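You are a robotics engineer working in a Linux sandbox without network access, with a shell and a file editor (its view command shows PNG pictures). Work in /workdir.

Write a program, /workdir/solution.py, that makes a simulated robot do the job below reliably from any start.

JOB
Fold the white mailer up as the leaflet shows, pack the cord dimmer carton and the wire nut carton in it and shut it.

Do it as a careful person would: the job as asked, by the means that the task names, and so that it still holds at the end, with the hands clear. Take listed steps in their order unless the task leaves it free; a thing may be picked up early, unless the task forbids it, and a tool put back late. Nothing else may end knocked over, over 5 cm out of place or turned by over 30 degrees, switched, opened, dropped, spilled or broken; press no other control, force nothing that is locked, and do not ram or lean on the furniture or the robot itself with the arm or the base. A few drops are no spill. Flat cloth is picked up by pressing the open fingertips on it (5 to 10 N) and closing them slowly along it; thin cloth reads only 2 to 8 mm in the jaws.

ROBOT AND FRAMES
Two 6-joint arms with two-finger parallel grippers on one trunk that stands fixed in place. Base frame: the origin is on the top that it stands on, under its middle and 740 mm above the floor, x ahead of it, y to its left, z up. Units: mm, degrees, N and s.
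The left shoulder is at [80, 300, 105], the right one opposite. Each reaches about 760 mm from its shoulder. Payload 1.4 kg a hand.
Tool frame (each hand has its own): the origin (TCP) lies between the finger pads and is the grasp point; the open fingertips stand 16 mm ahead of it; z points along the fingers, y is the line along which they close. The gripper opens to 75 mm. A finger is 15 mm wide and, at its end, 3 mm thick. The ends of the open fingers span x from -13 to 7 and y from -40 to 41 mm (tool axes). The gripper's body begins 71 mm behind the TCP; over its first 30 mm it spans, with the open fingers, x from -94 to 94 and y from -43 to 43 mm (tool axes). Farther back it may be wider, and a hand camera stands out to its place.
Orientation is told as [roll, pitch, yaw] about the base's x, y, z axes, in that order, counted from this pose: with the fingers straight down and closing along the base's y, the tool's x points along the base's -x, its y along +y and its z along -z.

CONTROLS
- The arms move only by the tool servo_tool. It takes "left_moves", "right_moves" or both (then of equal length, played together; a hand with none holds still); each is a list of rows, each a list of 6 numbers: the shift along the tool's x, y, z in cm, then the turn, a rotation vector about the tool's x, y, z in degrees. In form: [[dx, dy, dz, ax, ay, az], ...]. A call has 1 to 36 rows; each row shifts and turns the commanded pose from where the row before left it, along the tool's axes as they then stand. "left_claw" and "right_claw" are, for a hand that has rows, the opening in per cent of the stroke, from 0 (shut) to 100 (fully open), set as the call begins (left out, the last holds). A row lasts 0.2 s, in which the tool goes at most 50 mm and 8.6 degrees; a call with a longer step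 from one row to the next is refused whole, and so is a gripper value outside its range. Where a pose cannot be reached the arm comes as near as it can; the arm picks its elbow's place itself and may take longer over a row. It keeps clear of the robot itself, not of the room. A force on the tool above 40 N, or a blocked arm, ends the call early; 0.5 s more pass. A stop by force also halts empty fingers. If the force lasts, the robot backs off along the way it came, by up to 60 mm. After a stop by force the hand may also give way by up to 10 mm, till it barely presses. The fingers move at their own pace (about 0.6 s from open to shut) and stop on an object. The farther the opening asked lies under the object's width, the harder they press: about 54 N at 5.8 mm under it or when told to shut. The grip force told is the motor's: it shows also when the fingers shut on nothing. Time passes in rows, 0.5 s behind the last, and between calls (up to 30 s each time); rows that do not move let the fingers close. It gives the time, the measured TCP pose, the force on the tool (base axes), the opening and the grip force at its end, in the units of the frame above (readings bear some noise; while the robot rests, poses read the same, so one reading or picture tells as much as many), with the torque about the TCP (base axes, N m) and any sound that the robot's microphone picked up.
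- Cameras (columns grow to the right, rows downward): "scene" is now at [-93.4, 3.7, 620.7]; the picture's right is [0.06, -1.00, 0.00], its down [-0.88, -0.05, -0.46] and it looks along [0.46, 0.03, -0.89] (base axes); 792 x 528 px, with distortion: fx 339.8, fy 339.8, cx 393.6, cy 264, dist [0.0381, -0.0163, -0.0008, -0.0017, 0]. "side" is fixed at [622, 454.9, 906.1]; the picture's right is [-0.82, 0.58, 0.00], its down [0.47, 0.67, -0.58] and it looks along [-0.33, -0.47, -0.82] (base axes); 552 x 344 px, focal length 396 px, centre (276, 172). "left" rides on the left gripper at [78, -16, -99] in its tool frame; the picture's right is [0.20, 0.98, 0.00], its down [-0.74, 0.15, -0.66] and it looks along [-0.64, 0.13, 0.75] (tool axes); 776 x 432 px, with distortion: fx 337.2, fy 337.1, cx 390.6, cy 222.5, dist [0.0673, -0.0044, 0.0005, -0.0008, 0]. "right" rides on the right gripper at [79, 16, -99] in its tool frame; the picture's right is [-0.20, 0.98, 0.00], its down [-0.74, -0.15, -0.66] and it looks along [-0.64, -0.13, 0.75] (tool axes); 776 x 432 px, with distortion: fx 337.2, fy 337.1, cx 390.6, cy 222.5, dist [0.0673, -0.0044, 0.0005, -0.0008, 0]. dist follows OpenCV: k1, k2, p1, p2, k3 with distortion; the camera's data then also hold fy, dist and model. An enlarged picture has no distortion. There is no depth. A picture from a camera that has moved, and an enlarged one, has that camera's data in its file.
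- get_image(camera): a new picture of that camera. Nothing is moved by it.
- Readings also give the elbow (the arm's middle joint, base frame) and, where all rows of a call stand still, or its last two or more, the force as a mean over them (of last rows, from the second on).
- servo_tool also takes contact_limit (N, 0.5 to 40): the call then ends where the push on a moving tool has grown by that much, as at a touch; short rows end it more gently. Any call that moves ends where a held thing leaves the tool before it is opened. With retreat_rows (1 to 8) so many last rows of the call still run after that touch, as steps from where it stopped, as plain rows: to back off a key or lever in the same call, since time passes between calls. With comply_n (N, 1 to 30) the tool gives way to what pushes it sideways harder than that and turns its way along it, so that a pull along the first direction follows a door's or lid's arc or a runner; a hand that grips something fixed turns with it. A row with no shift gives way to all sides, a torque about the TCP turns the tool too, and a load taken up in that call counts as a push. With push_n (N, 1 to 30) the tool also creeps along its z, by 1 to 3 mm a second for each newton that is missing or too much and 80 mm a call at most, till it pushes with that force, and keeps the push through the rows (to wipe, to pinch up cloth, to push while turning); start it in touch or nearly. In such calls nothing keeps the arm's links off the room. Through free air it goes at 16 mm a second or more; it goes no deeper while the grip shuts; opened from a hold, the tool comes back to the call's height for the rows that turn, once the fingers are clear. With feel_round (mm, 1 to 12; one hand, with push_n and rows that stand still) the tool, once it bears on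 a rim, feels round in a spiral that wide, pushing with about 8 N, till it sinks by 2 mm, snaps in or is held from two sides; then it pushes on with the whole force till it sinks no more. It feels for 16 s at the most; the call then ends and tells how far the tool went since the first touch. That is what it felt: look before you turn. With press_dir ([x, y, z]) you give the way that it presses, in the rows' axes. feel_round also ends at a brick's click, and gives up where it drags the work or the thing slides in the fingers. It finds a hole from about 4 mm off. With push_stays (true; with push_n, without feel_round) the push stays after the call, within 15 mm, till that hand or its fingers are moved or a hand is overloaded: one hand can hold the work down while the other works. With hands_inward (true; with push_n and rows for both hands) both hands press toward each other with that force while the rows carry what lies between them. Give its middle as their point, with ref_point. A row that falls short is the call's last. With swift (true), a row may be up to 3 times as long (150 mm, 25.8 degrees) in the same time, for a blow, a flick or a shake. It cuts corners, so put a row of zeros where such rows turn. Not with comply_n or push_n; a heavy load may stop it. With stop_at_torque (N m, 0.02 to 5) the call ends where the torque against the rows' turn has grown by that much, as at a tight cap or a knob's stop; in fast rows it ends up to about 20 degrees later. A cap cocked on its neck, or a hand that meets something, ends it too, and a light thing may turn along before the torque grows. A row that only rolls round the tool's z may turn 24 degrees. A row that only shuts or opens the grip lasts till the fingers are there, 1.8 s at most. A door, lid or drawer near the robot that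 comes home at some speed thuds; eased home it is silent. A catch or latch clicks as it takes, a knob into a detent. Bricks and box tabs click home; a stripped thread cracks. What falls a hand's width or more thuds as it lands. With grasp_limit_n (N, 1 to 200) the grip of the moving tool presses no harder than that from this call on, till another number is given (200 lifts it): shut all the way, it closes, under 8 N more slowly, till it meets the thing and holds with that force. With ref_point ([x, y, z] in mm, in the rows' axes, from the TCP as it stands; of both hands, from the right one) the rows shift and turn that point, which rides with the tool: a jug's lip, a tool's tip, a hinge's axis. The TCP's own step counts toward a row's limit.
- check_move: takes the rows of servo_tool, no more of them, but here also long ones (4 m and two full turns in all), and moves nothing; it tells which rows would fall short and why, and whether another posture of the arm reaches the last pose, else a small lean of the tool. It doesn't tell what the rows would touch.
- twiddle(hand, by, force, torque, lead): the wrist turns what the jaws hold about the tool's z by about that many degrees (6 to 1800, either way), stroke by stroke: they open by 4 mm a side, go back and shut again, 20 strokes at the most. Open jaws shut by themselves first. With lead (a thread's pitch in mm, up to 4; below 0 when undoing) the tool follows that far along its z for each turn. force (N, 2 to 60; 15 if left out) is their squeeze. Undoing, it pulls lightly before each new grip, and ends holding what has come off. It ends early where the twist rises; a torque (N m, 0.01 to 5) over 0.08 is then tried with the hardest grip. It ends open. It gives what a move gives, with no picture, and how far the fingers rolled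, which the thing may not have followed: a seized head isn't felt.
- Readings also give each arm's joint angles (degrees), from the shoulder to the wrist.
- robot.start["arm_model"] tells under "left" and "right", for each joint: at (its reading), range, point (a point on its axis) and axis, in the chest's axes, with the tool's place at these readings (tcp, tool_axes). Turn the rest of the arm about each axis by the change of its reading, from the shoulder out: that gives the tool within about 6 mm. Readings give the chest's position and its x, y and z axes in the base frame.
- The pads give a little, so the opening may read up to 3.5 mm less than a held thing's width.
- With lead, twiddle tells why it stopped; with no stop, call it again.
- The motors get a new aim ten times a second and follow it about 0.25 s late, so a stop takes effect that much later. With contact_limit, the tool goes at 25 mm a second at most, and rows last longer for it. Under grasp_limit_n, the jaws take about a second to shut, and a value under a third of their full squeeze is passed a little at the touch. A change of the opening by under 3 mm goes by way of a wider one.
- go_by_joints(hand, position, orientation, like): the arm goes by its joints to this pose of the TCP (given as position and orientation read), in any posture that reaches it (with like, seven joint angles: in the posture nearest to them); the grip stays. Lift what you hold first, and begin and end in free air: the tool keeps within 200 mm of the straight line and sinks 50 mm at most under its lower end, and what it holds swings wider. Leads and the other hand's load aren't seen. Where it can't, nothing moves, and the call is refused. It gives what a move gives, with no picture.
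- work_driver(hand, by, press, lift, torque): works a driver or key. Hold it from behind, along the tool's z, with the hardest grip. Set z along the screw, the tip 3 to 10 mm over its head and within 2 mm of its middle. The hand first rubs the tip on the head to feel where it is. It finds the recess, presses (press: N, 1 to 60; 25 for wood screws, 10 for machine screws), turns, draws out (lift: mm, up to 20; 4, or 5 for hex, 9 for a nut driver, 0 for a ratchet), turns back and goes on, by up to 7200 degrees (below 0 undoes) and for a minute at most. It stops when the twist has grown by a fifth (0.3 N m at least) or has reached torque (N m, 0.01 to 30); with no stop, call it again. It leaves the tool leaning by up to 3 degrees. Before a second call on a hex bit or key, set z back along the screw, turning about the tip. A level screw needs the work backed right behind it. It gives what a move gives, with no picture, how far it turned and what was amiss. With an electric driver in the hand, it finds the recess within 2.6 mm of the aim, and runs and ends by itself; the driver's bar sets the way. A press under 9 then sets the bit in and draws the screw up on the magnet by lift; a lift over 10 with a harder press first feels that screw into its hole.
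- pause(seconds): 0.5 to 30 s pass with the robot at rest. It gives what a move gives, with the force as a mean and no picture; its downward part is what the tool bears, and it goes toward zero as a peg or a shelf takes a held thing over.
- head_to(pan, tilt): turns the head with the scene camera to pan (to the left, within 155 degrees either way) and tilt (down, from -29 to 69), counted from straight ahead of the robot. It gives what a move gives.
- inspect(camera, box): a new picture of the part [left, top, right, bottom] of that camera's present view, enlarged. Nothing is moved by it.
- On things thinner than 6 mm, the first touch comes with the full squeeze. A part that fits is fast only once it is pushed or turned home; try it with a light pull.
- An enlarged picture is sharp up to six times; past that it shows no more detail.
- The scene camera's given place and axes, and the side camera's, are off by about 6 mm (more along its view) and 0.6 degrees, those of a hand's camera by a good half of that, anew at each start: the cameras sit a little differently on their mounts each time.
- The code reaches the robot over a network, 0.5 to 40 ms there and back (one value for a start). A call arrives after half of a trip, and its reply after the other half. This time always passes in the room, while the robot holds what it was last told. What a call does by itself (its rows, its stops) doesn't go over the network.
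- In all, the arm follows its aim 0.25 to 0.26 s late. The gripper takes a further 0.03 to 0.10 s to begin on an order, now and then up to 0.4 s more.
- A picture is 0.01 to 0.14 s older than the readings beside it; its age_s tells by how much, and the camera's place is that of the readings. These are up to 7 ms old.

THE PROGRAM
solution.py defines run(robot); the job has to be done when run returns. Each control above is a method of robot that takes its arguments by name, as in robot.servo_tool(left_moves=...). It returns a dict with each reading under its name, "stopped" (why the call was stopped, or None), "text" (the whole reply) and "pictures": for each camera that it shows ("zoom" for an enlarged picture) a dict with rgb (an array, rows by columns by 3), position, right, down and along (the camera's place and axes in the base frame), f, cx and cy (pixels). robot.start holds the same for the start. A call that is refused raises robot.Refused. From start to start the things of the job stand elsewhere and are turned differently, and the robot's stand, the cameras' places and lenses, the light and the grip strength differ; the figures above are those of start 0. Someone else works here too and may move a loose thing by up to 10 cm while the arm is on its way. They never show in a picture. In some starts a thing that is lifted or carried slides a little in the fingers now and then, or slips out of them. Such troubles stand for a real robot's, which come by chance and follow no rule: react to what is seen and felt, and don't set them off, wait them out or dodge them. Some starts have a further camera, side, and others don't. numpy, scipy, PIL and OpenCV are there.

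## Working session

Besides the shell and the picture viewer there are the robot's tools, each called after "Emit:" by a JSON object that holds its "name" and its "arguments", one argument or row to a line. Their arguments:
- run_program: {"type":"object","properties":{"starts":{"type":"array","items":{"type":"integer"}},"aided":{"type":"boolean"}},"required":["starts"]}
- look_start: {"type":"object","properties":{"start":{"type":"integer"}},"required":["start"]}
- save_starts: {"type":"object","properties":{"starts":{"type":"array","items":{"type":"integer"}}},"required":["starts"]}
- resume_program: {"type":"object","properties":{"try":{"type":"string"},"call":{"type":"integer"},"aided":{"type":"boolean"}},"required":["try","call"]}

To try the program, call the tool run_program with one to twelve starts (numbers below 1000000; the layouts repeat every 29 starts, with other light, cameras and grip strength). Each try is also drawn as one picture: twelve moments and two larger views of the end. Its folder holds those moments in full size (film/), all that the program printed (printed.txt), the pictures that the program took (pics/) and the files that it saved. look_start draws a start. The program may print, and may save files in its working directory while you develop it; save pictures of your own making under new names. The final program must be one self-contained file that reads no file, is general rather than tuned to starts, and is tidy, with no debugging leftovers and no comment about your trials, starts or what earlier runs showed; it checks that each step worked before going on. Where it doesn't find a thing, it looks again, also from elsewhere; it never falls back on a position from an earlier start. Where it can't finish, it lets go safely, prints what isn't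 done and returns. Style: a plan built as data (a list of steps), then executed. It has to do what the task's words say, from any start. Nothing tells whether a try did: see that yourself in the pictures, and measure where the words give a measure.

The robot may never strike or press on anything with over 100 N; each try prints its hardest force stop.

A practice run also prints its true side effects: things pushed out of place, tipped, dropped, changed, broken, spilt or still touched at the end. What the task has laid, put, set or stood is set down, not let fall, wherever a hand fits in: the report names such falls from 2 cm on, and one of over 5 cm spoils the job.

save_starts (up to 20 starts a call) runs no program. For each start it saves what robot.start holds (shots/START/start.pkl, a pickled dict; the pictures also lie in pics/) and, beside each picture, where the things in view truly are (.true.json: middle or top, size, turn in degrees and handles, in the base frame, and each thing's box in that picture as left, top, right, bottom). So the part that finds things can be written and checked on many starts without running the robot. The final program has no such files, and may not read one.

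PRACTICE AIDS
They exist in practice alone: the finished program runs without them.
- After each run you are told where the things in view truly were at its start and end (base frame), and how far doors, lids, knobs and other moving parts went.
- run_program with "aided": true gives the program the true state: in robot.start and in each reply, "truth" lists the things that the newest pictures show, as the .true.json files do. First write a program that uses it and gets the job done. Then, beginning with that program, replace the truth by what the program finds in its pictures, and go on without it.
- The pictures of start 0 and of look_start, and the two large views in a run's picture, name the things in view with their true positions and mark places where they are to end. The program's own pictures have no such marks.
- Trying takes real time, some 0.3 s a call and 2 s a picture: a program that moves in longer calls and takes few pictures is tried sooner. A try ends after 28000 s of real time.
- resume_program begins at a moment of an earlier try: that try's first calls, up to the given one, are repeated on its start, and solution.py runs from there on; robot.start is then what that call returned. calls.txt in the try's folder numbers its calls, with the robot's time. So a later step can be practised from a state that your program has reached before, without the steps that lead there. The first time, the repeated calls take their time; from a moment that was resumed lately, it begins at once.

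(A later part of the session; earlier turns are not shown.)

Emit:
{"name": "run_program", "arguments": {
  "starts": [108,109,110,111,112,113,117,103,101,105,114,115],
  "aided": true
}}

```text
start 108: the program ran to its end; ended at 659 s after 356 calls; force stops 1, the hardest at 40 N; side effects: none; picture: runs/077_start108/film.png
truly, at the start (base frame, mm): white mailer middle [253.0, 135.0, 2.0], turned 60.0 degrees; cord dimmer carton middle [122.0, 525.0, 9.0], turned -145.0 degrees; white mailer inside top [250.0, 137.0, 3.0], turned 60.0 degrees; wire nut carton middle [161.0, -159.0, 9.0], turned 114.0 degrees; white mailer right inner wall middle [347.0, 299.0, 2.0], turned to -0.0 degrees (shut 90.0, open 0.0); white mailer right wall top middle [330.0, 269.0, 2.0], turned to -0.0 degrees (shut 90.0, open 0.0); white mailer right outer wall middle [313.0, 239.0, 2.0], turned to -0.0 degrees (shut 90.0, open 0.0); white mailer right front ear middle [378.0, 188.0, 2.0], turned to -0.0 degrees (shut 90.0, open 0.0); white mailer right back ear middle [236.0, 269.0, 2.0], turned to 0.0 degrees (shut 90.0, open 0.0); white mailer front wall middle [325.0, 94.0, 2.0], turned to 0.0 degrees (shut 90.0, open 0.0); white mailer right lid wing middle [161.0, 303.0, 2.0], turned to 0.0 degrees (shut 90.0, open 0.0); white mailer back wall middle [181.0, 176.0, 2.0], turned to -0.0 degrees (shut 90.0, open 0.0); white mailer lid middle [111.0, 217.0, 2.0], turned to -0.0 degrees (shut 90.0, open 0.0); white mailer left front ear middle [271.0, 1.0, 2.0], turned to -0.0 degrees (shut 90.0, open 0.0); white mailer left outer wall middle [194.0, 31.0, 2.0], turned to -0.0 degrees (shut 90.0, open 0.0); white mailer left back ear middle [129.0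, 82.0, 2.0], turned to 0.0 degrees (shut 90.0, open 0.0)
truly, at the end (base frame, mm): white mailer middle [292.0, 1.0, 2.0], turned -95.0 degrees; cord dimmer carton middle [289.0, -1.0, 12.0], turned 86.0 degrees; white mailer inside top [296.0, 1.0, 3.0], turned -95.0 degrees; wire nut carton middle [-28.0, -165.0, 9.0], turned -121.0 degrees; white mailer right lid wing middle [346.0, -104.0, 114.0], turned to 0.0 degrees (shut 90.0, open 0.0); white mailer left lid wing middle [362.0, 96.0, 114.0], turned to 0.5 degrees (shut 90.0, open 0.0); white mailer right wall top middle [285.0, -84.0, 64.0], turned to 92.9 degrees (shut 90.0, open 0.0); white mailer left wall top middle [299.0, 86.0, 64.0], turned to 91.2 degrees (shut 90.0, open 0.0); white mailer right outer wall middle [285.0, -87.0, 33.0], turned to 89.5 degrees (shut 90.0, open 0.0); white mailer left front ear middle [269.0, 88.0, 32.0], turned to 89.4 degrees (shut 90.0, open 0.0); white mailer right front ear middle [255.0, -81.0, 32.0], turned to 89.4 degrees (shut 90.0, open 0.0); white mailer left outer wall middle [299.0, 89.0, 33.0], turned to 89.5 degrees (shut 90.0, open 0.0); white mailer right back ear middle [317.0, -86.0, 33.0], turned to 89.4 degrees (shut 90.0, open 0.0); white mailer right inner wall middle [285.0, -80.0, 34.0], turned to 86.5 degrees (shut 90.0, open 0.0); white mailer left inner wall middle [299.0, 82.0, 34.0], turned to 88.1 degrees (shut 90.0, open 0.0); white mailer left back ear middle [331.0, 83.0, 33.0], turned to 89.4 degrees (shut 90.0, open 0.0)
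truly, parts that move: white mailer right inner wall turns from 90 (shut) to 0 (open) degrees: -0 at the start, -0.1 to 110.2 on the way, 86.5 at the end; white mailer right wall top turns from 90 (shut) to 0 (open) degrees: -0 at the start, -0.8 to 98.8 on the way, 92.9 at the end; white mailer right outer wall turns from 90 (shut) to 0 (open) degrees: -0 at the start, -4.4 to 90.4 on the way, 89.5 at the end; white mailer right front ear turns from 90 (shut) to 0 (open) degrees: -0 at the start, -45.9 to 149 on the way, 89.4 at the end; white mailer right back ear turns from 90 (shut) to 0 (open) degrees: 0 at the start, 0 to 151.9 on the way, 89.4 at the end; white mailer front wall turns from 90 (shut) to 0 (open) degrees: 0 at the start, -24.9 to 153.1 on the way, 88.1 at the end; white mailer right lid wing turns from 90 (shut) to 0 (open) degrees: 0 at the start, 0 to 1.4 on the way, 0 at the end; white mailer back wall turns from 90 (shut) to 0 (open) degrees: -0 at the start, -0 to 138 on the way, 84.9 at the end
pack the cord dimmer carton: stopped in row 12 (left hand): the held thing left the tool; the commanded pose is now the measured one; trying again
pack the cord dimmer carton: the mailer was moved; trying again
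pack the wire nut carton: an arm fell short of its pose; trying again
pack the wire nut carton: an arm fell short of its pose; trying again
Stopped: an arm fell short of its pose.
Not done: pack the wire nut carton; crease the wings of the lid; fold the left wing square; fold the right wing square; fold the flap; shut the lid.

start 109: the program ran to its end; ended at 577 s after 311 calls; force stops 0; side effects: none; picture: runs/077_start109/film.png
truly, at the start (base frame, mm): white mailer middle [200.0, -68.0, 2.0], turned 111.0 degrees; cord dimmer carton middle [230.0, 364.0, 9.0], turned 42.0 degrees; white mailer inside top [197.0, -69.0, 3.0], turned 111.0 degrees; wire nut carton middle [180.0, -417.0, 9.0], turned -84.0 degrees; white mailer left inner wall middle [269.0, -244.0, 2.0], turned to -0.0 degrees (shut 90.0, open 0.0); white mailer right front ear middle [238.0, 62.0, 2.0], turned to -0.0 degrees (shut 90.0, open 0.0); white mailer left wall top middle [256.0, -212.0, 2.0], turned to -0.0 degrees (shut 90.0, open 0.0); white mailer left back ear middle [163.0, -198.0, 2.0], turned to 0.0 degrees (shut 90.0, open 0.0); white mailer left lid wing middle [83.0, -221.0, 2.0], turned to 0.0 degrees (shut 90.0, open 0.0); white mailer left outer wall middle [244.0, -180.0, 2.0], turned to -0.0 degrees (shut 90.0, open 0.0); white mailer right inner wall middle [132.0, 108.0, 2.0], turned to -0.0 degrees (shut 90.0, open 0.0); white mailer right wall top middle [145.0, 77.0, 2.0], turned to -0.0 degrees (shut 90.0, open 0.0); white mailer right outer wall middle [157.0, 44.0, 2.0], turned to -0.0 degrees (shut 90.0, open 0.0); white mailer front wall middle [278.0, -38.0, 2.0], turned to 0.0 degrees (shut 90.0, open 0.0); white mailer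 left front ear middle [315.0, -139.0, 2.0], turned to -0.0 degrees (shut 90.0, open 0.0); yellow t-shirt middle [50.0, 528.0, 35.0], its own corners (two of the hem, then the upper outer ends) [[77.0, 486.0, 1.0], [40.0, 526.0, 1.0], [77.0, 641.0, 1.0], [86.0, 558.0, 1.0]], the middle of its top edge [71.0, 560.0, 58.0], 16% lying open
truly, at the end (base frame, mm): white mailer middle [294.0, 1.0, 2.0], turned -90.0 degrees; cord dimmer carton middle [148.0, 316.0, 9.0], turned 150.0 degrees; white mailer inside top [298.0, 1.0, 3.0], turned -90.0 degrees; wire nut carton middle [178.0, -416.0, 9.0], turned 14.0 degrees; white mailer right lid wing middle [356.0, -99.0, 114.0], turned to 0.7 degrees (shut 90.0, open 0.0); white mailer left lid wing middle [355.0, 101.0, 114.0], turned to 0.9 degrees (shut 90.0, open 0.0); white mailer right wall top middle [294.0, -85.0, 64.0], turned to 91.8 degrees (shut 90.0, open 0.0); white mailer left wall top middle [294.0, 86.0, 65.0], turned to 90.4 degrees (shut 90.0, open 0.0); white mailer right outer wall middle [294.0, -88.0, 33.0], turned to 89.5 degrees (shut 90.0, open 0.0); white mailer left outer wall middle [294.0, 89.0, 33.0], turned to 89.5 degrees (shut 90.0, open 0.0); white mailer left front ear middle [264.0, 86.0, 32.0], turned to 89.4 degrees (shut 90.0, open 0.0); white mailer right front ear middle [265.0, -85.0, 32.0], turned to 89.4 degrees (shut 90.0, open 0.0); white mailer left inner wall middle [294.0, 82.0, 34.0], turned to 88.9 degrees (shut 90.0, open 0.0); white mailer right inner wall middle [294.0, -81.0, 34.0], turned to 87.6 degrees (shut 90.0, open 0.0); white mailer right back ear middle [326.0, -84.0, 33.0], turned to 89.4 degrees (shut 90.0, open 0.0); white mailer left back ear middle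 [325.0, 86.0, 33.0], turned to 89.4 degrees (shut 90.0, open 0.0)
truly, parts that move: white mailer left inner wall turns from 90 (shut) to 0 (open) degrees: -0 at the start, -0 to 108.5 on the way, 88.9 at the end; white mailer right front ear turns from 90 (shut) to 0 (open) degrees: -0 at the start, -52.2 to 148.2 on the way, 89.4 at the end; white mailer left wall top turns from 90 (shut) to 0 (open) degrees: -0 at the start, -0.7 to 98.8 on the way, 90.4 at the end; white mailer left back ear turns from 90 (shut) to 0 (open) degrees: 0 at the start, -0.1 to 147.1 on the way, 89.4 at the end; white mailer left lid wing turns from 90 (shut) to 0 (open) degrees: 0 at the start, -0.3 to 1.2 on the way, 0.9 at the end; white mailer left outer wall turns from 90 (shut) to 0 (open) degrees: -0 at the start, -1.3 to 90.4 on the way, 89.5 at the end; white mailer right inner wall turns from 90 (shut) to 0 (open) degrees: -0 at the start, -0 to 112.4 on the way, 87.6 at the end; white mailer right wall top turns from 90 (shut) to 0 (open) degrees: -0 at the start, -0.7 to 99.3 on the way, 91.8 at the end
pack the cord dimmer carton: the cord dimmer carton is not in the fingers; trying again
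pack the cord dimmer carton: an arm fell short of its pose; trying again
Stopped: an arm fell short of its pose.
Not done: pack the cord dimmer carton; pack the wire nut carton; crease the wings of the lid; fold the left wing square; fold the right wing square; fold the flap; shut the lid.

start 110: the program ran to its end; ended at 709 s after 385 calls; force stops 0; side effects: none; picture: runs/077_start110/film.png
truly, at the start (base frame, mm): white mailer middle [194.0, 94.0, 2.0], turned 125.0 degrees; cord dimmer carton middle [275.0, 500.0, 9.0], turned 148.0 degrees; white mailer inside top [191.0, 92.0, 3.0], turned 125.0 degrees; wire nut carton middle [189.0, -220.0, 9.0], turned 80.0 degrees; yellow t-shirt middle [0.0, 678.0, 35.0], its own corners (two of the hem, then the upper outer ends) [[27.0, 636.0, 1.0], [-10.0, 676.0, 1.0], [27.0, 791.0, 1.0], [36.0, 708.0, 1.0]], the middle of its top edge [21.0, 710.0, 58.0], 16% lying open; white mailer left inner wall middle [303.0, -60.0, 2.0], turned to -0.0 degrees (shut 90.0, open 0.0); white mailer left wall top middle [284.0, -32.0, 2.0], turned to -0.0 degrees (shut 90.0, open 0.0); white mailer right inner wall middle [85.0, 248.0, 2.0], turned to -0.0 degrees (shut 90.0, open 0.0); white mailer right front ear middle [199.0, 229.0, 2.0], turned to -0.0 degrees (shut 90.0, open 0.0); white mailer left outer wall middle [263.0, -4.0, 2.0], turned to -0.0 degrees (shut 90.0, open 0.0); white mailer right wall top middle [105.0, 221.0, 2.0], turned to -0.0 degrees (shut 90.0, open 0.0); white mailer left back ear middle [190.0, -41.0, 2.0], turned to 0.0 degrees (shut 90.0, open 0.0); white mailer right outer wall middle [125.0, 192.0, 2.0], turned to -0.0 degrees (shut 90.0, open 0.0);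 white mailer left lid wing middle [118.0, -82.0, 2.0], turned to 0.0 degrees (shut 90.0, open 0.0); white mailer left front ear middle [323.0, 54.0, 2.0], turned to -0.0 degrees (shut 90.0, open 0.0); white link lead middle [52.0, 925.0, 3.0]
truly, at the end (base frame, mm): white mailer middle [285.0, -4.0, 2.0], turned -91.0 degrees; cord dimmer carton middle [282.0, -5.0, 12.0], turned 89.0 degrees; white mailer inside top [289.0, -5.0, 3.0], turned -91.0 degrees; wire nut carton middle [282.0, -7.0, 30.0], turned 89.0 degrees; white mailer right wall top middle [284.0, -90.0, 64.0], turned to 94.9 degrees (shut 90.0, open 0.0); white mailer left wall top middle [286.0, 81.0, 64.0], turned to 92.2 degrees (shut 90.0, open 0.0); white mailer right outer wall middle [284.0, -93.0, 33.0], turned to 89.6 degrees (shut 90.0, open 0.0); white mailer right front ear middle [253.0, -89.0, 33.0], turned to 89.4 degrees (shut 90.0, open 0.0); white mailer left outer wall middle [286.0, 84.0, 33.0], turned to 89.6 degrees (shut 90.0, open 0.0); white mailer right inner wall middle [284.0, -86.0, 33.0], turned to 84.4 degrees (shut 90.0, open 0.0); white mailer right lid wing middle [285.0, -81.0, 39.0], turned to 90.7 degrees (shut 90.0, open 0.0); white mailer left front ear middle [256.0, 81.0, 33.0], turned to 89.4 degrees (shut 90.0, open 0.0); white mailer right back ear middle [312.0, -90.0, 31.0], turned to 89.5 degrees (shut 90.0, open 0.0); white mailer left inner wall middle [286.0, 77.0, 34.0], turned to 87.1 degrees (shut 90.0, open 0.0); white mailer left lid wing middle [288.0, 72.0, 39.0], turned to 90.9 degrees (shut 90.0, open 0.0); white mailer left back ear middle [315.0, 80.0, 31.0], turned to 89.5 degrees (shut 90.0, open 0.0)
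truly, parts that move: white mailer left inner wall turns from 90 (shut) to 0 (open) degrees: -0 at the start, -0.1 to 111.8 on the way, 87.1 at the end; white mailer left wall top turns from 90 (shut) to 0 (open) degrees: -0 at the start, -0.7 to 98.9 on the way, 92.2 at the end; white mailer right inner wall turns from 90 (shut) to 0 (open) degrees: -0 at the start, -0 to 111.9 on the way, 84.4 at the end; white mailer right front ear turns from 90 (shut) to 0 (open) degrees: -0 at the start, -42.2 to 148.5 on the way, 89.4 at the end; white mailer left outer wall turns from 90 (shut) to 0 (open) degrees: -0 at the start, -0.1 to 90.4 on the way, 89.6 at the end; white mailer right wall top turns from 90 (shut) to 0 (open) degrees: -0 at the start, -0.7 to 99.1 on the way, 94.9 at the end; white mailer left back ear turns from 90 (shut) to 0 (open) degrees: 0 at the start, -0.3 to 147.2 on the way, 89.5 at the end; white mailer right outer wall turns from 90 (shut) to 0 (open) degrees: -0 at the start, -4.3 to 90.4 on the way, 89.6 at the end
make room by the wire nut carton: stopped in row 7 (right hand): the held thing left the tool; the commanded pose is now the measured one; trying again
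The mailer is folded, packed and shut.

start 111: the program ran to its end; ended at 722 s after 389 calls; force stops 0; side effects: none; picture: runs/077_start111/film.png
truly, at the start (base frame, mm): white mailer middle [316.0, 48.0, 2.0], turned 67.0 degrees; cord dimmer carton middle [223.0, 492.0, 9.0], turned -128.0 degrees; white mailer inside top [313.0, 50.0, 3.0], turned 67.0 degrees; wire nut carton middle [204.0, -222.0, 9.0], turned 119.0 degrees; yellow t-shirt middle [50.0, 678.0, 35.0], its own corners (two of the hem, then the upper outer ends) [[77.0, 636.0, 1.0], [40.0, 676.0, 1.0], [77.0, 791.0, 1.0], [86.0, 708.0, 1.0]], the middle of its top edge [71.0, 710.0, 58.0], 16% lying open; white mailer left front ear middle [349.0, -83.0, 2.0], turned to -0.0 degrees (shut 90.0, open 0.0); white mailer left inner wall middle [241.0, -125.0, 2.0], turned to -0.0 degrees (shut 90.0, open 0.0); white mailer left wall top middle [255.0, -94.0, 2.0], turned to -0.0 degrees (shut 90.0, open 0.0); white mailer left outer wall middle [269.0, -62.0, 2.0], turned to -0.0 degrees (shut 90.0, open 0.0); white mailer right lid wing middle [205.0, 205.0, 2.0], turned to 0.0 degrees (shut 90.0, open 0.0); white mailer front wall middle [392.0, 16.0, 2.0], turned to 0.0 degrees (shut 90.0, open 0.0); white mailer left back ear middle [199.0, -18.0, 2.0], turned to 0.0 degrees (shut 90.0, open 0.0); white mailer right back ear middle [284.0, 179.0, 2.0], turned to 0.0 degrees (shut 90.0, open 0.0); white mailer right inner wall middle [391.0, 222.0, 2.0], turned to -0.0 degrees (shut 90.0, open 0.0); white mailer right wall top middle [378.0, 191.0, 2.0], turned to -0.0 degrees (shut 90.0, open 0.0); white mailer tuck flap middle [94.0, 144.0, 2.0], turned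 to -0.0 degrees (shut 90.0, open 0.0)
truly, at the end (base frame, mm): white mailer middle [299.0, 3.0, 2.0], turned -93.0 degrees; cord dimmer carton middle [297.0, 3.0, 12.0], turned 87.0 degrees; white mailer inside top [303.0, 3.0, 3.0], turned -93.0 degrees; wire nut carton middle [294.0, 4.0, 30.0], turned 87.0 degrees; white mailer left wall top middle [303.0, 88.0, 64.0], turned to 92.1 degrees (shut 90.0, open 0.0); white mailer right wall top middle [295.0, -82.0, 64.0], turned to 94.9 degrees (shut 90.0, open 0.0); white mailer left front ear middle [272.0, 89.0, 33.0], turned to 89.4 degrees (shut 90.0, open 0.0); white mailer left outer wall middle [303.0, 91.0, 33.0], turned to 89.6 degrees (shut 90.0, open 0.0); white mailer right outer wall middle [295.0, -85.0, 33.0], turned to 89.6 degrees (shut 90.0, open 0.0); white mailer right front ear middle [264.0, -81.0, 33.0], turned to 89.4 degrees (shut 90.0, open 0.0); white mailer left inner wall middle [303.0, 84.0, 34.0], turned to 87.3 degrees (shut 90.0, open 0.0); white mailer right inner wall middle [295.0, -78.0, 33.0], turned to 84.4 degrees (shut 90.0, open 0.0); white mailer left lid wing middle [304.0, 79.0, 39.0], turned to 90.9 degrees (shut 90.0, open 0.0); white mailer right lid wing middle [297.0, -74.0, 39.0], turned to 90.4 degrees (shut 90.0, open 0.0); white mailer right back ear middle [323.0, -83.0, 31.0], turned to 89.5 degrees (shut 90.0, open 0.0); white mailer left back ear middle [331.0, 87.0, 31.0], turned to 89.5 degrees (shut 90.0, open 0.0)
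truly, parts that move: white mailer left front ear turns from 90 (shut) to 0 (open) degrees: -0 at the start, -46.1 to 148.4 on the way, 89.4 at the end; white mailer left inner wall turns from 90 (shut) to 0 (open) degrees: -0 at the start, -0.1 to 111.8 on the way, 87.3 at the end; white mailer left wall top turns from 90 (shut) to 0 (open) degrees: -0 at the start, -0.8 to 94 on the way, 92.1 at the end; white mailer left outer wall turns from 90 (shut) to 0 (open) degrees: -0 at the start, -2 to 90.4 on the way, 89.6 at the end; white mailer right lid wing turns from 90 (shut) to 0 (open) degrees: 0 at the start, -0.4 to 172 on the way, 90.4 at the end; white mailer front wall turns from 90 (shut) to 0 (open) degrees: 0 at the start, -24.8 to 153.1 on the way, 86.6 at the end; white mailer left back ear turns from 90 (shut) to 0 (open) degrees: 0 at the start, 0 to 148.7 on the way, 89.5 at the end; white mailer right back ear turns from 90 (shut) to 0 (open) degrees: 0 at the start, 0 to 150 on the way, 89.5 at the end
check the arms against the cameras: too few pictures agree; trying again
The mailer is folded, packed and shut.

start 112: the program ran to its end; ended at 715 s after 384 calls; force stops 1, the hardest at 40 N; side effects: none; picture: runs/077_start112/film.png
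truly, at the start (base frame, mm): white mailer middle [176.0, 101.0, 2.0], turned 68.0 degrees; cord dimmer carton middle [262.0, 555.0, 9.0], turned -66.0 degrees; white mailer inside top [172.0, 103.0, 3.0], turned 68.0 degrees; wire nut carton middle [188.0, -155.0, 9.0], turned -165.0 degrees; white mailer right inner wall middle [247.0, 276.0, 2.0], turned to -0.0 degrees (shut 90.0, open 0.0); white mailer right front ear middle [292.0, 170.0, 2.0], turned to -0.0 degrees (shut 90.0, open 0.0); white mailer right wall top middle [234.0, 245.0, 2.0], turned to -0.0 degrees (shut 90.0, open 0.0); white mailer right outer wall middle [221.0, 212.0, 2.0], turned to -0.0 degrees (shut 90.0, open 0.0); white mailer right back ear middle [141.0, 231.0, 2.0], turned to 0.0 degrees (shut 90.0, open 0.0); white mailer front wall middle [252.0, 70.0, 2.0], turned to 0.0 degrees (shut 90.0, open 0.0); white mailer left front ear middle [211.0, -29.0, 2.0], turned to -0.0 degrees (shut 90.0, open 0.0); white mailer right lid wing middle [61.0, 256.0, 2.0], turned to 0.0 degrees (shut 90.0, open 0.0); white mailer back wall middle [99.0, 133.0, 2.0], turned to -0.0 degrees (shut 90.0, open 0.0); white mailer left inner wall middle [105.0, -74.0, 2.0], turned to -0.0 degrees (shut 90.0, open 0.0); white mailer left wall top middle [117.0, -42.0, 2.0], turned to -0.0 degrees (shut 90.0, open 0.0); white mailer left outer wall middle [131.0, -10.0, 2.0], turned to -0.0 degrees (shut 90.0, open 0.0)
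truly, at the end (base frame, mm): white mailer middle [287.0, 0.0, 2.0], turned -91.0 degrees; cord dimmer carton middle [284.0, -1.0, 12.0], turned 89.0 degrees; white mailer inside top [291.0, 0.0, 3.0], turned -91.0 degrees; wire nut carton middle [282.0, -1.0, 30.0], turned 89.0 degrees; white mailer right wall top middle [285.0, -85.0, 64.0], turned to 94.9 degrees (shut 90.0, open 0.0); white mailer left wall top middle [289.0, 85.0, 64.0], turned to 91.2 degrees (shut 90.0, open 0.0); white mailer right outer wall middle [285.0, -89.0, 33.0], turned to 89.6 degrees (shut 90.0, open 0.0); white mailer left outer wall middle [289.0, 88.0, 33.0], turned to 89.6 degrees (shut 90.0, open 0.0); white mailer left front ear middle [258.0, 86.0, 33.0], turned to 89.4 degrees (shut 90.0, open 0.0); white mailer right front ear middle [253.0, -85.0, 33.0], turned to 89.4 degrees (shut 90.0, open 0.0); white mailer right inner wall middle [285.0, -82.0, 33.0], turned to 84.4 degrees (shut 90.0, open 0.0); white mailer left inner wall middle [289.0, 81.0, 34.0], turned to 88.1 degrees (shut 90.0, open 0.0); white mailer right back ear middle [313.0, -86.0, 31.0], turned to 89.5 degrees (shut 90.0, open 0.0); white mailer right lid wing middle [286.0, -77.0, 39.0], turned to 91.3 degrees (shut 90.0, open 0.0); white mailer left lid wing middle [290.0, 77.0, 39.0], turned to 90.5 degrees (shut 90.0, open 0.0); white mailer left back ear middle [317.0, 84.0, 31.0], turned to 89.5 degrees (shut 90.0, open 0.0)
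truly, parts that move: white mailer right inner wall turns from 90 (shut) to 0 (open) degrees: -0 at the start, -0 to 111.7 on the way, 84.4 at the end; white mailer right front ear turns from 90 (shut) to 0 (open) degrees: -0 at the start, -33.5 to 148.3 on the way, 89.4 at the end; white mailer right wall top turns from 90 (shut) to 0 (open) degrees: -0 at the start, -0.6 to 98.4 on the way, 94.9 at the end; white mailer right outer wall turns from 90 (shut) to 0 (open) degrees: -0 at the start, -4.2 to 90.4 on the way, 89.6 at the end; white mailer right back ear turns from 90 (shut) to 0 (open) degrees: 0 at the start, 0 to 149.8 on the way, 89.5 at the end; white mailer front wall turns from 90 (shut) to 0 (open) degrees: 0 at the start, -24.2 to 149.9 on the way, 85.7 at the end; white mailer left front ear turns from 90 (shut) to 0 (open) degrees: -0 at the start, -33.5 to 148.7 on the way, 89.4 at the end; white mailer right lid wing turns from 90 (shut) to 0 (open) degrees: 0 at the start, -0.3 to 172 on the way, 91.3 at the end
The mailer is folded, packed and shut.

start 113: the program ran to its end; ended at 724 s after 390 calls; force stops 0; side effects: none; picture: runs/077_start113/film.png
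truly, at the start (base frame, mm): white mailer middle [217.0, 127.0, 2.0], turned 105.0 degrees; cord dimmer carton middle [159.0, 532.0, 9.0], turned 47.0 degrees; white mailer inside top [213.0, 126.0, 3.0], turned 105.0 degrees; wire nut carton middle [200.0, -116.0, 9.0], turned 110.0 degrees; white mailer right front ear middle [267.0, 252.0, 2.0], turned to -0.0 degrees (shut 90.0, open 0.0); white mailer front wall middle [296.0, 149.0, 2.0], turned to 0.0 degrees (shut 90.0, open 0.0); white mailer right outer wall middle [185.0, 243.0, 2.0], turned to -0.0 degrees (shut 90.0, open 0.0); white mailer right wall top middle [175.0, 276.0, 2.0], turned to -0.0 degrees (shut 90.0, open 0.0); white mailer right inner wall middle [166.0, 309.0, 2.0], turned to -0.0 degrees (shut 90.0, open 0.0); white mailer left front ear middle [324.0, 45.0, 2.0], turned to -0.0 degrees (shut 90.0, open 0.0); white mailer left inner wall middle [267.0, -55.0, 2.0], turned to -0.0 degrees (shut 90.0, open 0.0); white mailer right back ear middle [110.0, 209.0, 2.0], turned to 0.0 degrees (shut 90.0, open 0.0); white mailer left wall top middle [258.0, -22.0, 2.0], turned to -0.0 degrees (shut 90.0, open 0.0); white mailer left outer wall middle [249.0, 11.0, 2.0], turned to -0.0 degrees (shut 90.0, open 0.0); white mailer back wall middle [137.0, 105.0, 2.0], turned to -0.0 degrees (shut 90.0, open 0.0); white mailer left back ear middle [167.0, 2.0, 2.0], turned to 0.0 degrees (shut 90.0, open 0.0)
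truly, at the end (base frame, mm): white mailer middle [278.0, -1.0, 2.0], turned -91.0 degrees; cord dimmer carton middle [276.0, -4.0, 12.0], turned -91.0 degrees; white mailer inside top [282.0, -1.0, 3.0], turned -91.0 degrees; wire nut carton middle [274.0, -4.0, 30.0], turned 88.0 degrees; white mailer right wall top middle [277.0, -87.0, 64.0], turned to 94.8 degrees (shut 90.0, open 0.0); white mailer left wall top middle [279.0, 84.0, 65.0], turned to 89.9 degrees (shut 90.0, open 0.0); white mailer right outer wall middle [277.0, -90.0, 33.0], turned to 89.6 degrees (shut 90.0, open 0.0); white mailer left outer wall middle [279.0, 87.0, 33.0], turned to 89.6 degrees (shut 90.0, open 0.0); white mailer right front ear middle [246.0, -86.0, 33.0], turned to 89.4 degrees (shut 90.0, open 0.0); white mailer left front ear middle [248.0, 84.0, 33.0], turned to 89.4 degrees (shut 90.0, open 0.0); white mailer right inner wall middle [277.0, -83.0, 33.0], turned to 84.5 degrees (shut 90.0, open 0.0); white mailer right back ear middle [305.0, -87.0, 31.0], turned to 89.5 degrees (shut 90.0, open 0.0); white mailer right lid wing middle [278.0, -78.0, 41.0], turned to 90.9 degrees (shut 90.0, open 0.0); white mailer left inner wall middle [279.0, 80.0, 34.0], turned to 89.5 degrees (shut 90.0, open 0.0); white mailer left lid wing middle [279.0, 75.0, 41.0], turned to 90.9 degrees (shut 90.0, open 0.0); white mailer left back ear middle [307.0, 83.0, 31.0], turned to 89.5 degrees (shut 90.0, open 0.0)
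truly, parts that move: white mailer right front ear turns from 90 (shut) to 0 (open) degrees: -0 at the start, -42.7 to 148.7 on the way, 89.4 at the end; white mailer front wall turns from 90 (shut) to 0 (open) degrees: 0 at the start, -25.4 to 152.2 on the way, 87.1 at the end; white mailer right outer wall turns from 90 (shut) to 0 (open) degrees: -0 at the start, -4.2 to 90.4 on the way, 89.6 at the end; white mailer right wall top turns from 90 (shut) to 0 (open) degrees: -0 at the start, -0.6 to 98.8 on the way, 94.8 at the end; white mailer right inner wall turns from 90 (shut) to 0 (open) degrees: -0 at the start, -0 to 109.9 on the way, 84.5 at the end; white mailer left front ear turns from 90 (shut) to 0 (open) degrees: -0 at the start, -42.7 to 148.4 on the way, 89.4 at the end; white mailer left inner wall turns from 90 (shut) to 0 (open) degrees: -0 at the start, -0 to 113.1 on the way, 89.5 at the end; white mailer right back ear turns from 90 (shut) to 0 (open) degrees: 0 at the start, 0 to 148 on the way, 89.5 at the end
The mailer is folded, packed and shut.

start 117: the program ran to its end; ended at 565 s after 305 calls; force stops 0; side effects: none; picture: runs/077_start117/film.png
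truly, at the start (base frame, mm): white mailer middle [296.0, 7.0, 2.0], turned 95.0 degrees; cord dimmer carton middle [250.0, 429.0, 9.0], turned 46.0 degrees; white mailer inside top [292.0, 7.0, 3.0], turned 95.0 degrees; wire nut carton middle [250.0, -322.0, 9.0], turned -56.0 degrees; white mailer left inner wall middle [314.0, -181.0, 2.0], turned to -0.0 degrees (shut 90.0, open 0.0); white mailer left wall top middle [311.0, -147.0, 2.0], turned to -0.0 degrees (shut 90.0, open 0.0); yellow t-shirt middle [50.0, 578.0, 35.0], its own corners (two of the hem, then the upper outer ends) [[77.0, 536.0, 1.0], [40.0, 576.0, 1.0], [77.0, 691.0, 1.0], [86.0, 608.0, 1.0]], the middle of its top edge [71.0, 610.0, 58.0], 16% lying open; white mailer left front ear middle [388.0, -92.0, 2.0], turned to -0.0 degrees (shut 90.0, open 0.0); white mailer left outer wall middle [308.0, -112.0, 2.0], turned to -0.0 degrees (shut 90.0, open 0.0); white mailer left back ear middle [225.0, -108.0, 2.0], turned to 0.0 degrees (shut 90.0, open 0.0); white mailer right inner wall middle [278.0, 195.0, 2.0], turned to -0.0 degrees (shut 90.0, open 0.0); white mailer front wall middle [378.0, 15.0, 2.0], turned to 0.0 degrees (shut 90.0, open 0.0); white mailer left lid wing middle [142.0, -108.0, 2.0], turned to 0.0 degrees (shut 90.0, open 0.0); white mailer right wall top middle [281.0, 161.0, 2.0], turned to -0.0 degrees (shut 90.0, open 0.0); white mailer back wall middle [213.0, -1.0, 2.0], turned to -0.0 degrees (shut 90.0, open 0.0); white mailer right outer wall middle [285.0, 127.0, 2.0], turned to -0.0 degrees (shut 90.0, open 0.0)
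truly, at the end (base frame, mm): white mailer middle [284.0, 1.0, 2.0], turned -89.0 degrees; cord dimmer carton middle [250.0, 429.0, 9.0], turned 46.0 degrees; white mailer inside top [288.0, 1.0, 3.0], turned -89.0 degrees; wire nut carton middle [250.0, -322.0, 9.0], turned -56.0 degrees; white mailer right inner wall middle [289.0, -188.0, 3.0], turned to 0.5 degrees (shut 90.0, open 0.0); white mailer left wall top middle [281.0, 130.0, 53.0], turned to 38.0 degrees (shut 90.0, open 0.0); white mailer right wall top middle [288.0, -154.0, 2.0], turned to 0.5 degrees (shut 90.0, open 0.0); white mailer left lid wing middle [354.0, 102.0, 112.0], turned to -1.4 degrees (shut 90.0, open 0.0); white mailer left inner wall middle [282.0, 101.0, 67.0], turned to 71.2 degrees (shut 90.0, open 0.0); white mailer right lid wing middle [359.0, -98.0, 112.0], turned to 0.2 degrees (shut 90.0, open 0.0); white mailer left outer wall middle [282.0, 109.0, 26.0], turned to 49.9 degrees (shut 90.0, open 0.0); white mailer right outer wall middle [287.0, -119.0, 2.0], turned to 0.7 degrees (shut 90.0, open 0.0); white mailer right front ear middle [256.0, -86.0, 32.0], turned to 87.8 degrees (shut 90.0, open 0.0); white mailer left front ear middle [252.0, 85.0, 32.0], turned to 88.2 degrees (shut 90.0, open 0.0); white mailer left back ear middle [316.0, 87.0, 35.0], turned to 87.6 degrees (shut 90.0, open 0.0); white mailer right back ear middle [321.0, -84.0, 35.0], turned to 89.0 degrees (shut 90.0, open 0.0)
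truly, parts that move: white mailer left inner wall turns from 90 (shut) to 0 (open) degrees: -0 at the start, -0 to 119.6 on the way, 71.2 at the end; white mailer left wall top turns from 90 (shut) to 0 (open) degrees: -0 at the start, -0.7 to 71.9 on the way, 38 at the end; white mailer left front ear turns from 90 (shut) to 0 (open) degrees: -0 at the start, -44.4 to 148.7 on the way, 88.2 at the end; white mailer left outer wall turns from 90 (shut) to 0 (open) degrees: -0 at the start, -2.2 to 90.4 on the way, 49.9 at the end; white mailer left back ear turns from 90 (shut) to 0 (open) degrees: 0 at the start, -0.1 to 147.5 on the way, 87.6 at the end; white mailer right inner wall turns from 90 (shut) to 0 (open) degrees: -0 at the start, -0 to 1 on the way, 0.5 at the end; white mailer front wall turns from 90 (shut) to 0 (open) degrees: 0 at the start, -25.9 to 152.6 on the way, 87.6 at the end; white mailer left lid wing turns from 90 (shut) to 0 (open) degrees: 0 at the start, -1.8 to 1.3 on the way, -1.4 at the end
roll the left side wall in: the tab did not click into its slot; trying again
roll the left side wall in: the tab did not click into its slot; trying again
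Stopped: the tab did not click into its slot.
Not done: roll the left side wall in; roll the right side wall in; pack the cord dimmer carton; pack the wire nut carton; crease the wings of the lid; fold the left wing square; fold the right wing square; fold the flap; shut the lid.

start 103: the program ran to its end; ended at 751 s after 405 calls; force stops 0; side effects: none; picture: runs/077_start103/film.png
truly, at the start (base frame, mm): white mailer middle [266.0, 175.0, 2.0], turned 105.0 degrees; cord dimmer carton middle [130.0, 449.0, 9.0], turned -89.0 degrees; white mailer inside top [262.0, 174.0, 3.0], turned 105.0 degrees; wire nut carton middle [192.0, -209.0, 9.0], turned 134.0 degrees; white mailer right front ear middle [316.0, 300.0, 2.0], turned to -0.0 degrees (shut 90.0, open 0.0); white mailer front wall middle [345.0, 197.0, 2.0], turned to 0.0 degrees (shut 90.0, open 0.0); white mailer right outer wall middle [234.0, 291.0, 2.0], turned to -0.0 degrees (shut 90.0, open 0.0); white mailer right wall top middle [225.0, 325.0, 2.0], turned to -0.0 degrees (shut 90.0, open 0.0); white mailer right inner wall middle [216.0, 357.0, 2.0], turned to -0.0 degrees (shut 90.0, open 0.0); white mailer left front ear middle [372.0, 93.0, 2.0], turned to -0.0 degrees (shut 90.0, open 0.0); white mailer right back ear middle [159.0, 258.0, 2.0], turned to 0.0 degrees (shut 90.0, open 0.0); white mailer back wall middle [185.0, 153.0, 2.0], turned to -0.0 degrees (shut 90.0, open 0.0); white mailer left outer wall middle [297.0, 59.0, 2.0], turned to -0.0 degrees (shut 90.0, open 0.0); white mailer left wall top middle [306.0, 26.0, 2.0], turned to -0.0 degrees (shut 90.0, open 0.0); white mailer left inner wall middle [315.0, -7.0, 2.0], turned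 to -0.0 degrees (shut 90.0, open 0.0); white mailer left back ear middle [215.0, 50.0, 2.0], turned to 0.0 degrees (shut 90.0, open 0.0)
truly, at the end (base frame, mm): white mailer middle [290.0, 3.0, 2.0], turned -89.0 degrees; cord dimmer carton middle [287.0, 3.0, 12.0], turned 91.0 degrees; white mailer inside top [294.0, 3.0, 3.0], turned -89.0 degrees; wire nut carton middle [286.0, 2.0, 30.0], turned 91.0 degrees; white mailer right wall top middle [291.0, -83.0, 64.0], turned to 94.9 degrees (shut 90.0, open 0.0); white mailer left wall top middle [288.0, 88.0, 64.0], turned to 91.6 degrees (shut 90.0, open 0.0); white mailer right outer wall middle [291.0, -86.0, 33.0], turned to 89.6 degrees (shut 90.0, open 0.0); white mailer left outer wall middle [288.0, 91.0, 33.0], turned to 89.6 degrees (shut 90.0, open 0.0); white mailer right front ear middle [261.0, -83.0, 32.0], turned to 89.4 degrees (shut 90.0, open 0.0); white mailer left front ear middle [258.0, 87.0, 32.0], turned to 89.4 degrees (shut 90.0, open 0.0); white mailer right inner wall middle [291.0, -79.0, 33.0], turned to 84.4 degrees (shut 90.0, open 0.0); white mailer left inner wall middle [288.0, 84.0, 34.0], turned to 87.7 degrees (shut 90.0, open 0.0); white mailer right lid wing middle [292.0, -74.0, 39.0], turned to 90.8 degrees (shut 90.0, open 0.0); white mailer left lid wing middle [290.0, 80.0, 39.0], turned to 90.4 degrees (shut 90.0, open 0.0); white mailer right back ear middle [319.0, -82.0, 31.0], turned to 89.5 degrees (shut 90.0, open 0.0); white mailer left back ear middle [316.0, 88.0, 31.0], turned to 89.5 degrees (shut 90.0, open 0.0)
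truly, parts that move: white mailer right front ear turns from 90 (shut) to 0 (open) degrees: -0 at the start, -50.2 to 148.3 on the way, 89.4 at the end; white mailer front wall turns from 90 (shut) to 0 (open) degrees: 0 at the start, -23.7 to 154.2 on the way, 88.2 at the end; white mailer right outer wall turns from 90 (shut) to 0 (open) degrees: -0 at the start, -3.9 to 90.4 on the way, 89.6 at the end; white mailer right wall top turns from 90 (shut) to 0 (open) degrees: -0 at the start, -0.6 to 99.4 on the way, 94.9 at the end; white mailer right inner wall turns from 90 (shut) to 0 (open) degrees: -0 at the start, -0.1 to 112.3 on the way, 84.4 at the end; white mailer left front ear turns from 90 (shut) to 0 (open) degrees: -0 at the start, -50.2 to 148.8 on the way, 89.4 at the end; white mailer right back ear turns from 90 (shut) to 0 (open) degrees: 0 at the start, 0 to 151.5 on the way, 89.5 at the end; white mailer back wall turns from 90 (shut) to 0 (open) degrees: -0 at the start, -0 to 138.1 on the way, 91.2 at the end
The mailer is folded, packed and shut.

start 101: the program ran to its end; ended at 2 s after 2 calls; force stops 0; side effects: none; picture: runs/077_start101/film.png
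truly, at the start (base frame, mm): white mailer middle [244.0, 172.0, 2.0], turned 106.0 degrees; cord dimmer carton middle [138.0, 615.0, 9.0], turned -59.0 degrees; white mailer inside top [240.0, 171.0, 3.0], turned 106.0 degrees; wire nut carton middle [94.0, -107.0, 9.0], turned -158.0 degrees; white mailer right front ear middle [292.0, 298.0, 2.0], turned to -0.0 degrees (shut 90.0, open 0.0); white mailer front wall middle [324.0, 195.0, 2.0], turned to 0.0 degrees (shut 90.0, open 0.0); white mailer right outer wall middle [211.0, 287.0, 2.0], turned to -0.0 degrees (shut 90.0, open 0.0); white mailer right wall top middle [201.0, 320.0, 2.0], turned to -0.0 degrees (shut 90.0, open 0.0); white mailer left front ear middle [353.0, 91.0, 2.0], turned to -0.0 degrees (shut 90.0, open 0.0); white mailer right inner wall middle [191.0, 353.0, 2.0], turned to -0.0 degrees (shut 90.0, open 0.0); white mailer right back ear middle [136.0, 252.0, 2.0], turned to 0.0 degrees (shut 90.0, open 0.0); white mailer left outer wall middle [278.0, 57.0, 2.0], turned to -0.0 degrees (shut 90.0, open 0.0); white mailer back wall middle [164.0, 148.0, 2.0], turned to -0.0 degrees (shut 90.0, open 0.0); white mailer left wall top middle [288.0, 23.0, 2.0], turned to -0.0 degrees (shut 90.0, open 0.0); white mailer left inner wall middle [297.0, -9.0, 2.0], turned to -0.0 degrees (shut 90.0, open 0.0); white mailer left back ear middle [196.0, 46.0, 2.0], turned to 0.0 degrees (shut 90.0, open 0.0)
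truly, at the end (base frame, mm): white mailer middle [244.0, 172.0, 2.0], turned 106.0 degrees; cord dimmer carton middle [138.0, 615.0, 9.0], turned -59.0 degrees; white mailer inside top [240.0, 171.0, 3.0], turned 106.0 degrees; wire nut carton middle [94.0, -107.0, 9.0], turned -158.0 degrees; white mailer right front ear middle [292.0, 298.0, 2.0], turned to -0.0 degrees (shut 90.0, open 0.0); white mailer front wall middle [324.0, 195.0, 2.0], turned to 0.0 degrees (shut 90.0, open 0.0); white mailer right outer wall middle [211.0, 287.0, 2.0], turned to -0.0 degrees (shut 90.0, open 0.0); white mailer right wall top middle [201.0, 320.0, 2.0], turned to -0.0 degrees (shut 90.0, open 0.0); white mailer left front ear middle [353.0, 91.0, 2.0], turned to -0.0 degrees (shut 90.0, open 0.0); white mailer right inner wall middle [191.0, 353.0, 2.0], turned to -0.0 degrees (shut 90.0, open 0.0); white mailer right back ear middle [136.0, 252.0, 2.0], turned to 0.0 degrees (shut 90.0, open 0.0); white mailer left outer wall middle [278.0, 57.0, 2.0], turned to -0.0 degrees (shut 90.0, open 0.0); white mailer back wall middle [164.0, 148.0, 2.0], turned to -0.0 degrees (shut 90.0, open 0.0); white mailer left wall top middle [288.0, 23.0, 2.0], turned to -0.0 degrees (shut 90.0, open 0.0); white mailer left inner wall middle [297.0, -9.0, 2.0], turned to -0.0 degrees (shut 90.0, open 0.0); white mailer left back ear middle [196.0, 46.0, 2.0], turned to 0.0 degrees (shut 90.0, open 0.0)
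truly, parts that move: white mailer right front ear turns from 90 (shut) to 0 (open) degrees: -0 at the start, -0 to -0 on the way, -0 at the end; white mailer front wall turns from 90 (shut) to 0 (open) degrees: 0 at the start, 0 to 0 on the way, 0 at the end; white mailer right outer wall turns from 90 (shut) to 0 (open) degrees: -0 at the start, -0 to -0 on the way, -0 at the end; white mailer right wall top turns from 90 (shut) to 0 (open) degrees: -0 at the start, -0 to -0 on the way, -0 at the end; white mailer left front ear turns from 90 (shut) to 0 (open) degrees: -0 at the start, -0 to -0 on the way, -0 at the end; white mailer right inner wall turns from 90 (shut) to 0 (open) degrees: -0 at the start, -0 to -0 on the way, -0 at the end; white mailer right back ear turns from 90 (shut) to 0 (open) degrees: 0 at the start, 0 to 0 on the way, 0 at the end; white mailer left outer wall turns from 90 (shut) to 0 (open) degrees: -0 at the start, -0 to -0 on the way, -0 at the end
Stopped: the mailer does not lie where both hands can work on it.
Not done: find the flat mailer; check the arms against the cameras; survey the table; make room by the cord dimmer carton; make room by the wire nut carton; draw the blank between the hands; check the arms at the place of work; break the crease of the front wall; raise the front wall and the back wall; turn the box round; stand the front wall upright; fold the left back ear in; fold the left front ear in; fold the right back ear in; fold the right front ear in; roll the left side wall in; roll the right side wall in; pack the cord dimmer carton; pack the wire nut carton; crease the wings of the lid; fold the left wing square; fold the right wing square; fold the flap; shut the lid.

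start 105: the program ran to its end; ended at 737 s after 393 calls; force stops 0; side effects: none; picture: runs/077_start105/film.png
truly, at the start (base frame, mm): white mailer middle [217.0, 197.0, 2.0], turned 103.0 degrees; cord dimmer carton middle [206.0, 557.0, 9.0], turned 18.0 degrees; white mailer inside top [213.0, 196.0, 3.0], turned 103.0 degrees; wire nut carton middle [123.0, -123.0, 9.0], turned 1.0 degrees; white mailer right front ear middle [272.0, 320.0, 2.0], turned to -0.0 degrees (shut 90.0, open 0.0); white mailer front wall middle [297.0, 216.0, 2.0], turned to 0.0 degrees (shut 90.0, open 0.0); white mailer left front ear middle [320.0, 111.0, 2.0], turned to -0.0 degrees (shut 90.0, open 0.0); white mailer right outer wall middle [190.0, 314.0, 2.0], turned to -0.0 degrees (shut 90.0, open 0.0); white mailer right wall top middle [182.0, 348.0, 2.0], turned to -0.0 degrees (shut 90.0, open 0.0); white mailer right inner wall middle [174.0, 381.0, 2.0], turned to -0.0 degrees (shut 90.0, open 0.0); white mailer left outer wall middle [244.0, 80.0, 2.0], turned to -0.0 degrees (shut 90.0, open 0.0); white mailer right back ear middle [113.0, 284.0, 2.0], turned to 0.0 degrees (shut 90.0, open 0.0); white mailer back wall middle [136.0, 178.0, 2.0], turned to -0.0 degrees (shut 90.0, open 0.0); white mailer left wall top middle [252.0, 46.0, 2.0], turned to -0.0 degrees (shut 90.0, open 0.0); white mailer left inner wall middle [259.0, 13.0, 2.0], turned to -0.0 degrees (shut 90.0, open 0.0); white mailer left back ear middle [161.0, 74.0, 2.0], turned to 0.0 degrees (shut 90.0, open 0.0)
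truly, at the end (base frame, mm): white mailer middle [296.0, 1.0, 2.0], turned -89.0 degrees; cord dimmer carton middle [293.0, -3.0, 12.0], turned -89.0 degrees; white mailer inside top [300.0, 2.0, 3.0], turned -89.0 degrees; wire nut carton middle [293.0, -1.0, 30.0], turned -89.0 degrees; white mailer left wall top middle [294.0, 87.0, 64.0], turned to 91.3 degrees (shut 90.0, open 0.0); white mailer right wall top middle [298.0, -84.0, 64.0], turned to 94.9 degrees (shut 90.0, open 0.0); white mailer left outer wall middle [294.0, 90.0, 33.0], turned to 89.6 degrees (shut 90.0, open 0.0); white mailer right outer wall middle [298.0, -87.0, 33.0], turned to 89.6 degrees (shut 90.0, open 0.0); white mailer right front ear middle [267.0, -84.0, 33.0], turned to 89.4 degrees (shut 90.0, open 0.0); white mailer left front ear middle [263.0, 86.0, 33.0], turned to 89.4 degrees (shut 90.0, open 0.0); white mailer left inner wall middle [294.0, 83.0, 34.0], turned to 88.1 degrees (shut 90.0, open 0.0); white mailer right inner wall middle [298.0, -80.0, 33.0], turned to 85.0 degrees (shut 90.0, open 0.0); white mailer left lid wing middle [296.0, 78.0, 39.0], turned to 91.2 degrees (shut 90.0, open 0.0); white mailer right lid wing middle [299.0, -75.0, 39.0], turned to 90.4 degrees (shut 90.0, open 0.0); white mailer left back ear middle [322.0, 87.0, 31.0], turned to 89.5 degrees (shut 90.0, open 0.0); white mailer right back ear middle [326.0, -83.0, 31.0], turned to 89.5 degrees (shut 90.0, open 0.0)
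truly, parts that move: white mailer right front ear turns from 90 (shut) to 0 (open) degrees: -0 at the start, -47.6 to 148.2 on the way, 89.4 at the end; white mailer front wall turns from 90 (shut) to 0 (open) degrees: 0 at the start, -24 to 153.5 on the way, 86.4 at the end; white mailer left front ear turns from 90 (shut) to 0 (open) degrees: -0 at the start, -47.6 to 148.8 on the way, 89.4 at the end; white mailer right outer wall turns from 90 (shut) to 0 (open) degrees: -0 at the start, -4.9 to 90.4 on the way, 89.6 at the end; white mailer right wall top turns from 90 (shut) to 0 (open) degrees: -0 at the start, -0.6 to 98.3 on the way, 94.9 at the end; white mailer right inner wall turns from 90 (shut) to 0 (open) degrees: -0 at the start, -0 to 113.7 on the way, 85 at the end; white mailer left outer wall turns from 90 (shut) to 0 (open) degrees: -0 at the start, -0.2 to 90.4 on the way, 89.6 at the end; white mailer right back ear turns from 90 (shut) to 0 (open) degrees: 0 at the start, 0 to 152.4 on the way, 89.5 at the end
The mailer is folded, packed and shut.

start 114: the program ran to its end; ended at 593 s after 325 calls; force stops 2, the hardest at 58 N; side effects: none; picture: runs/077_start114/film.png
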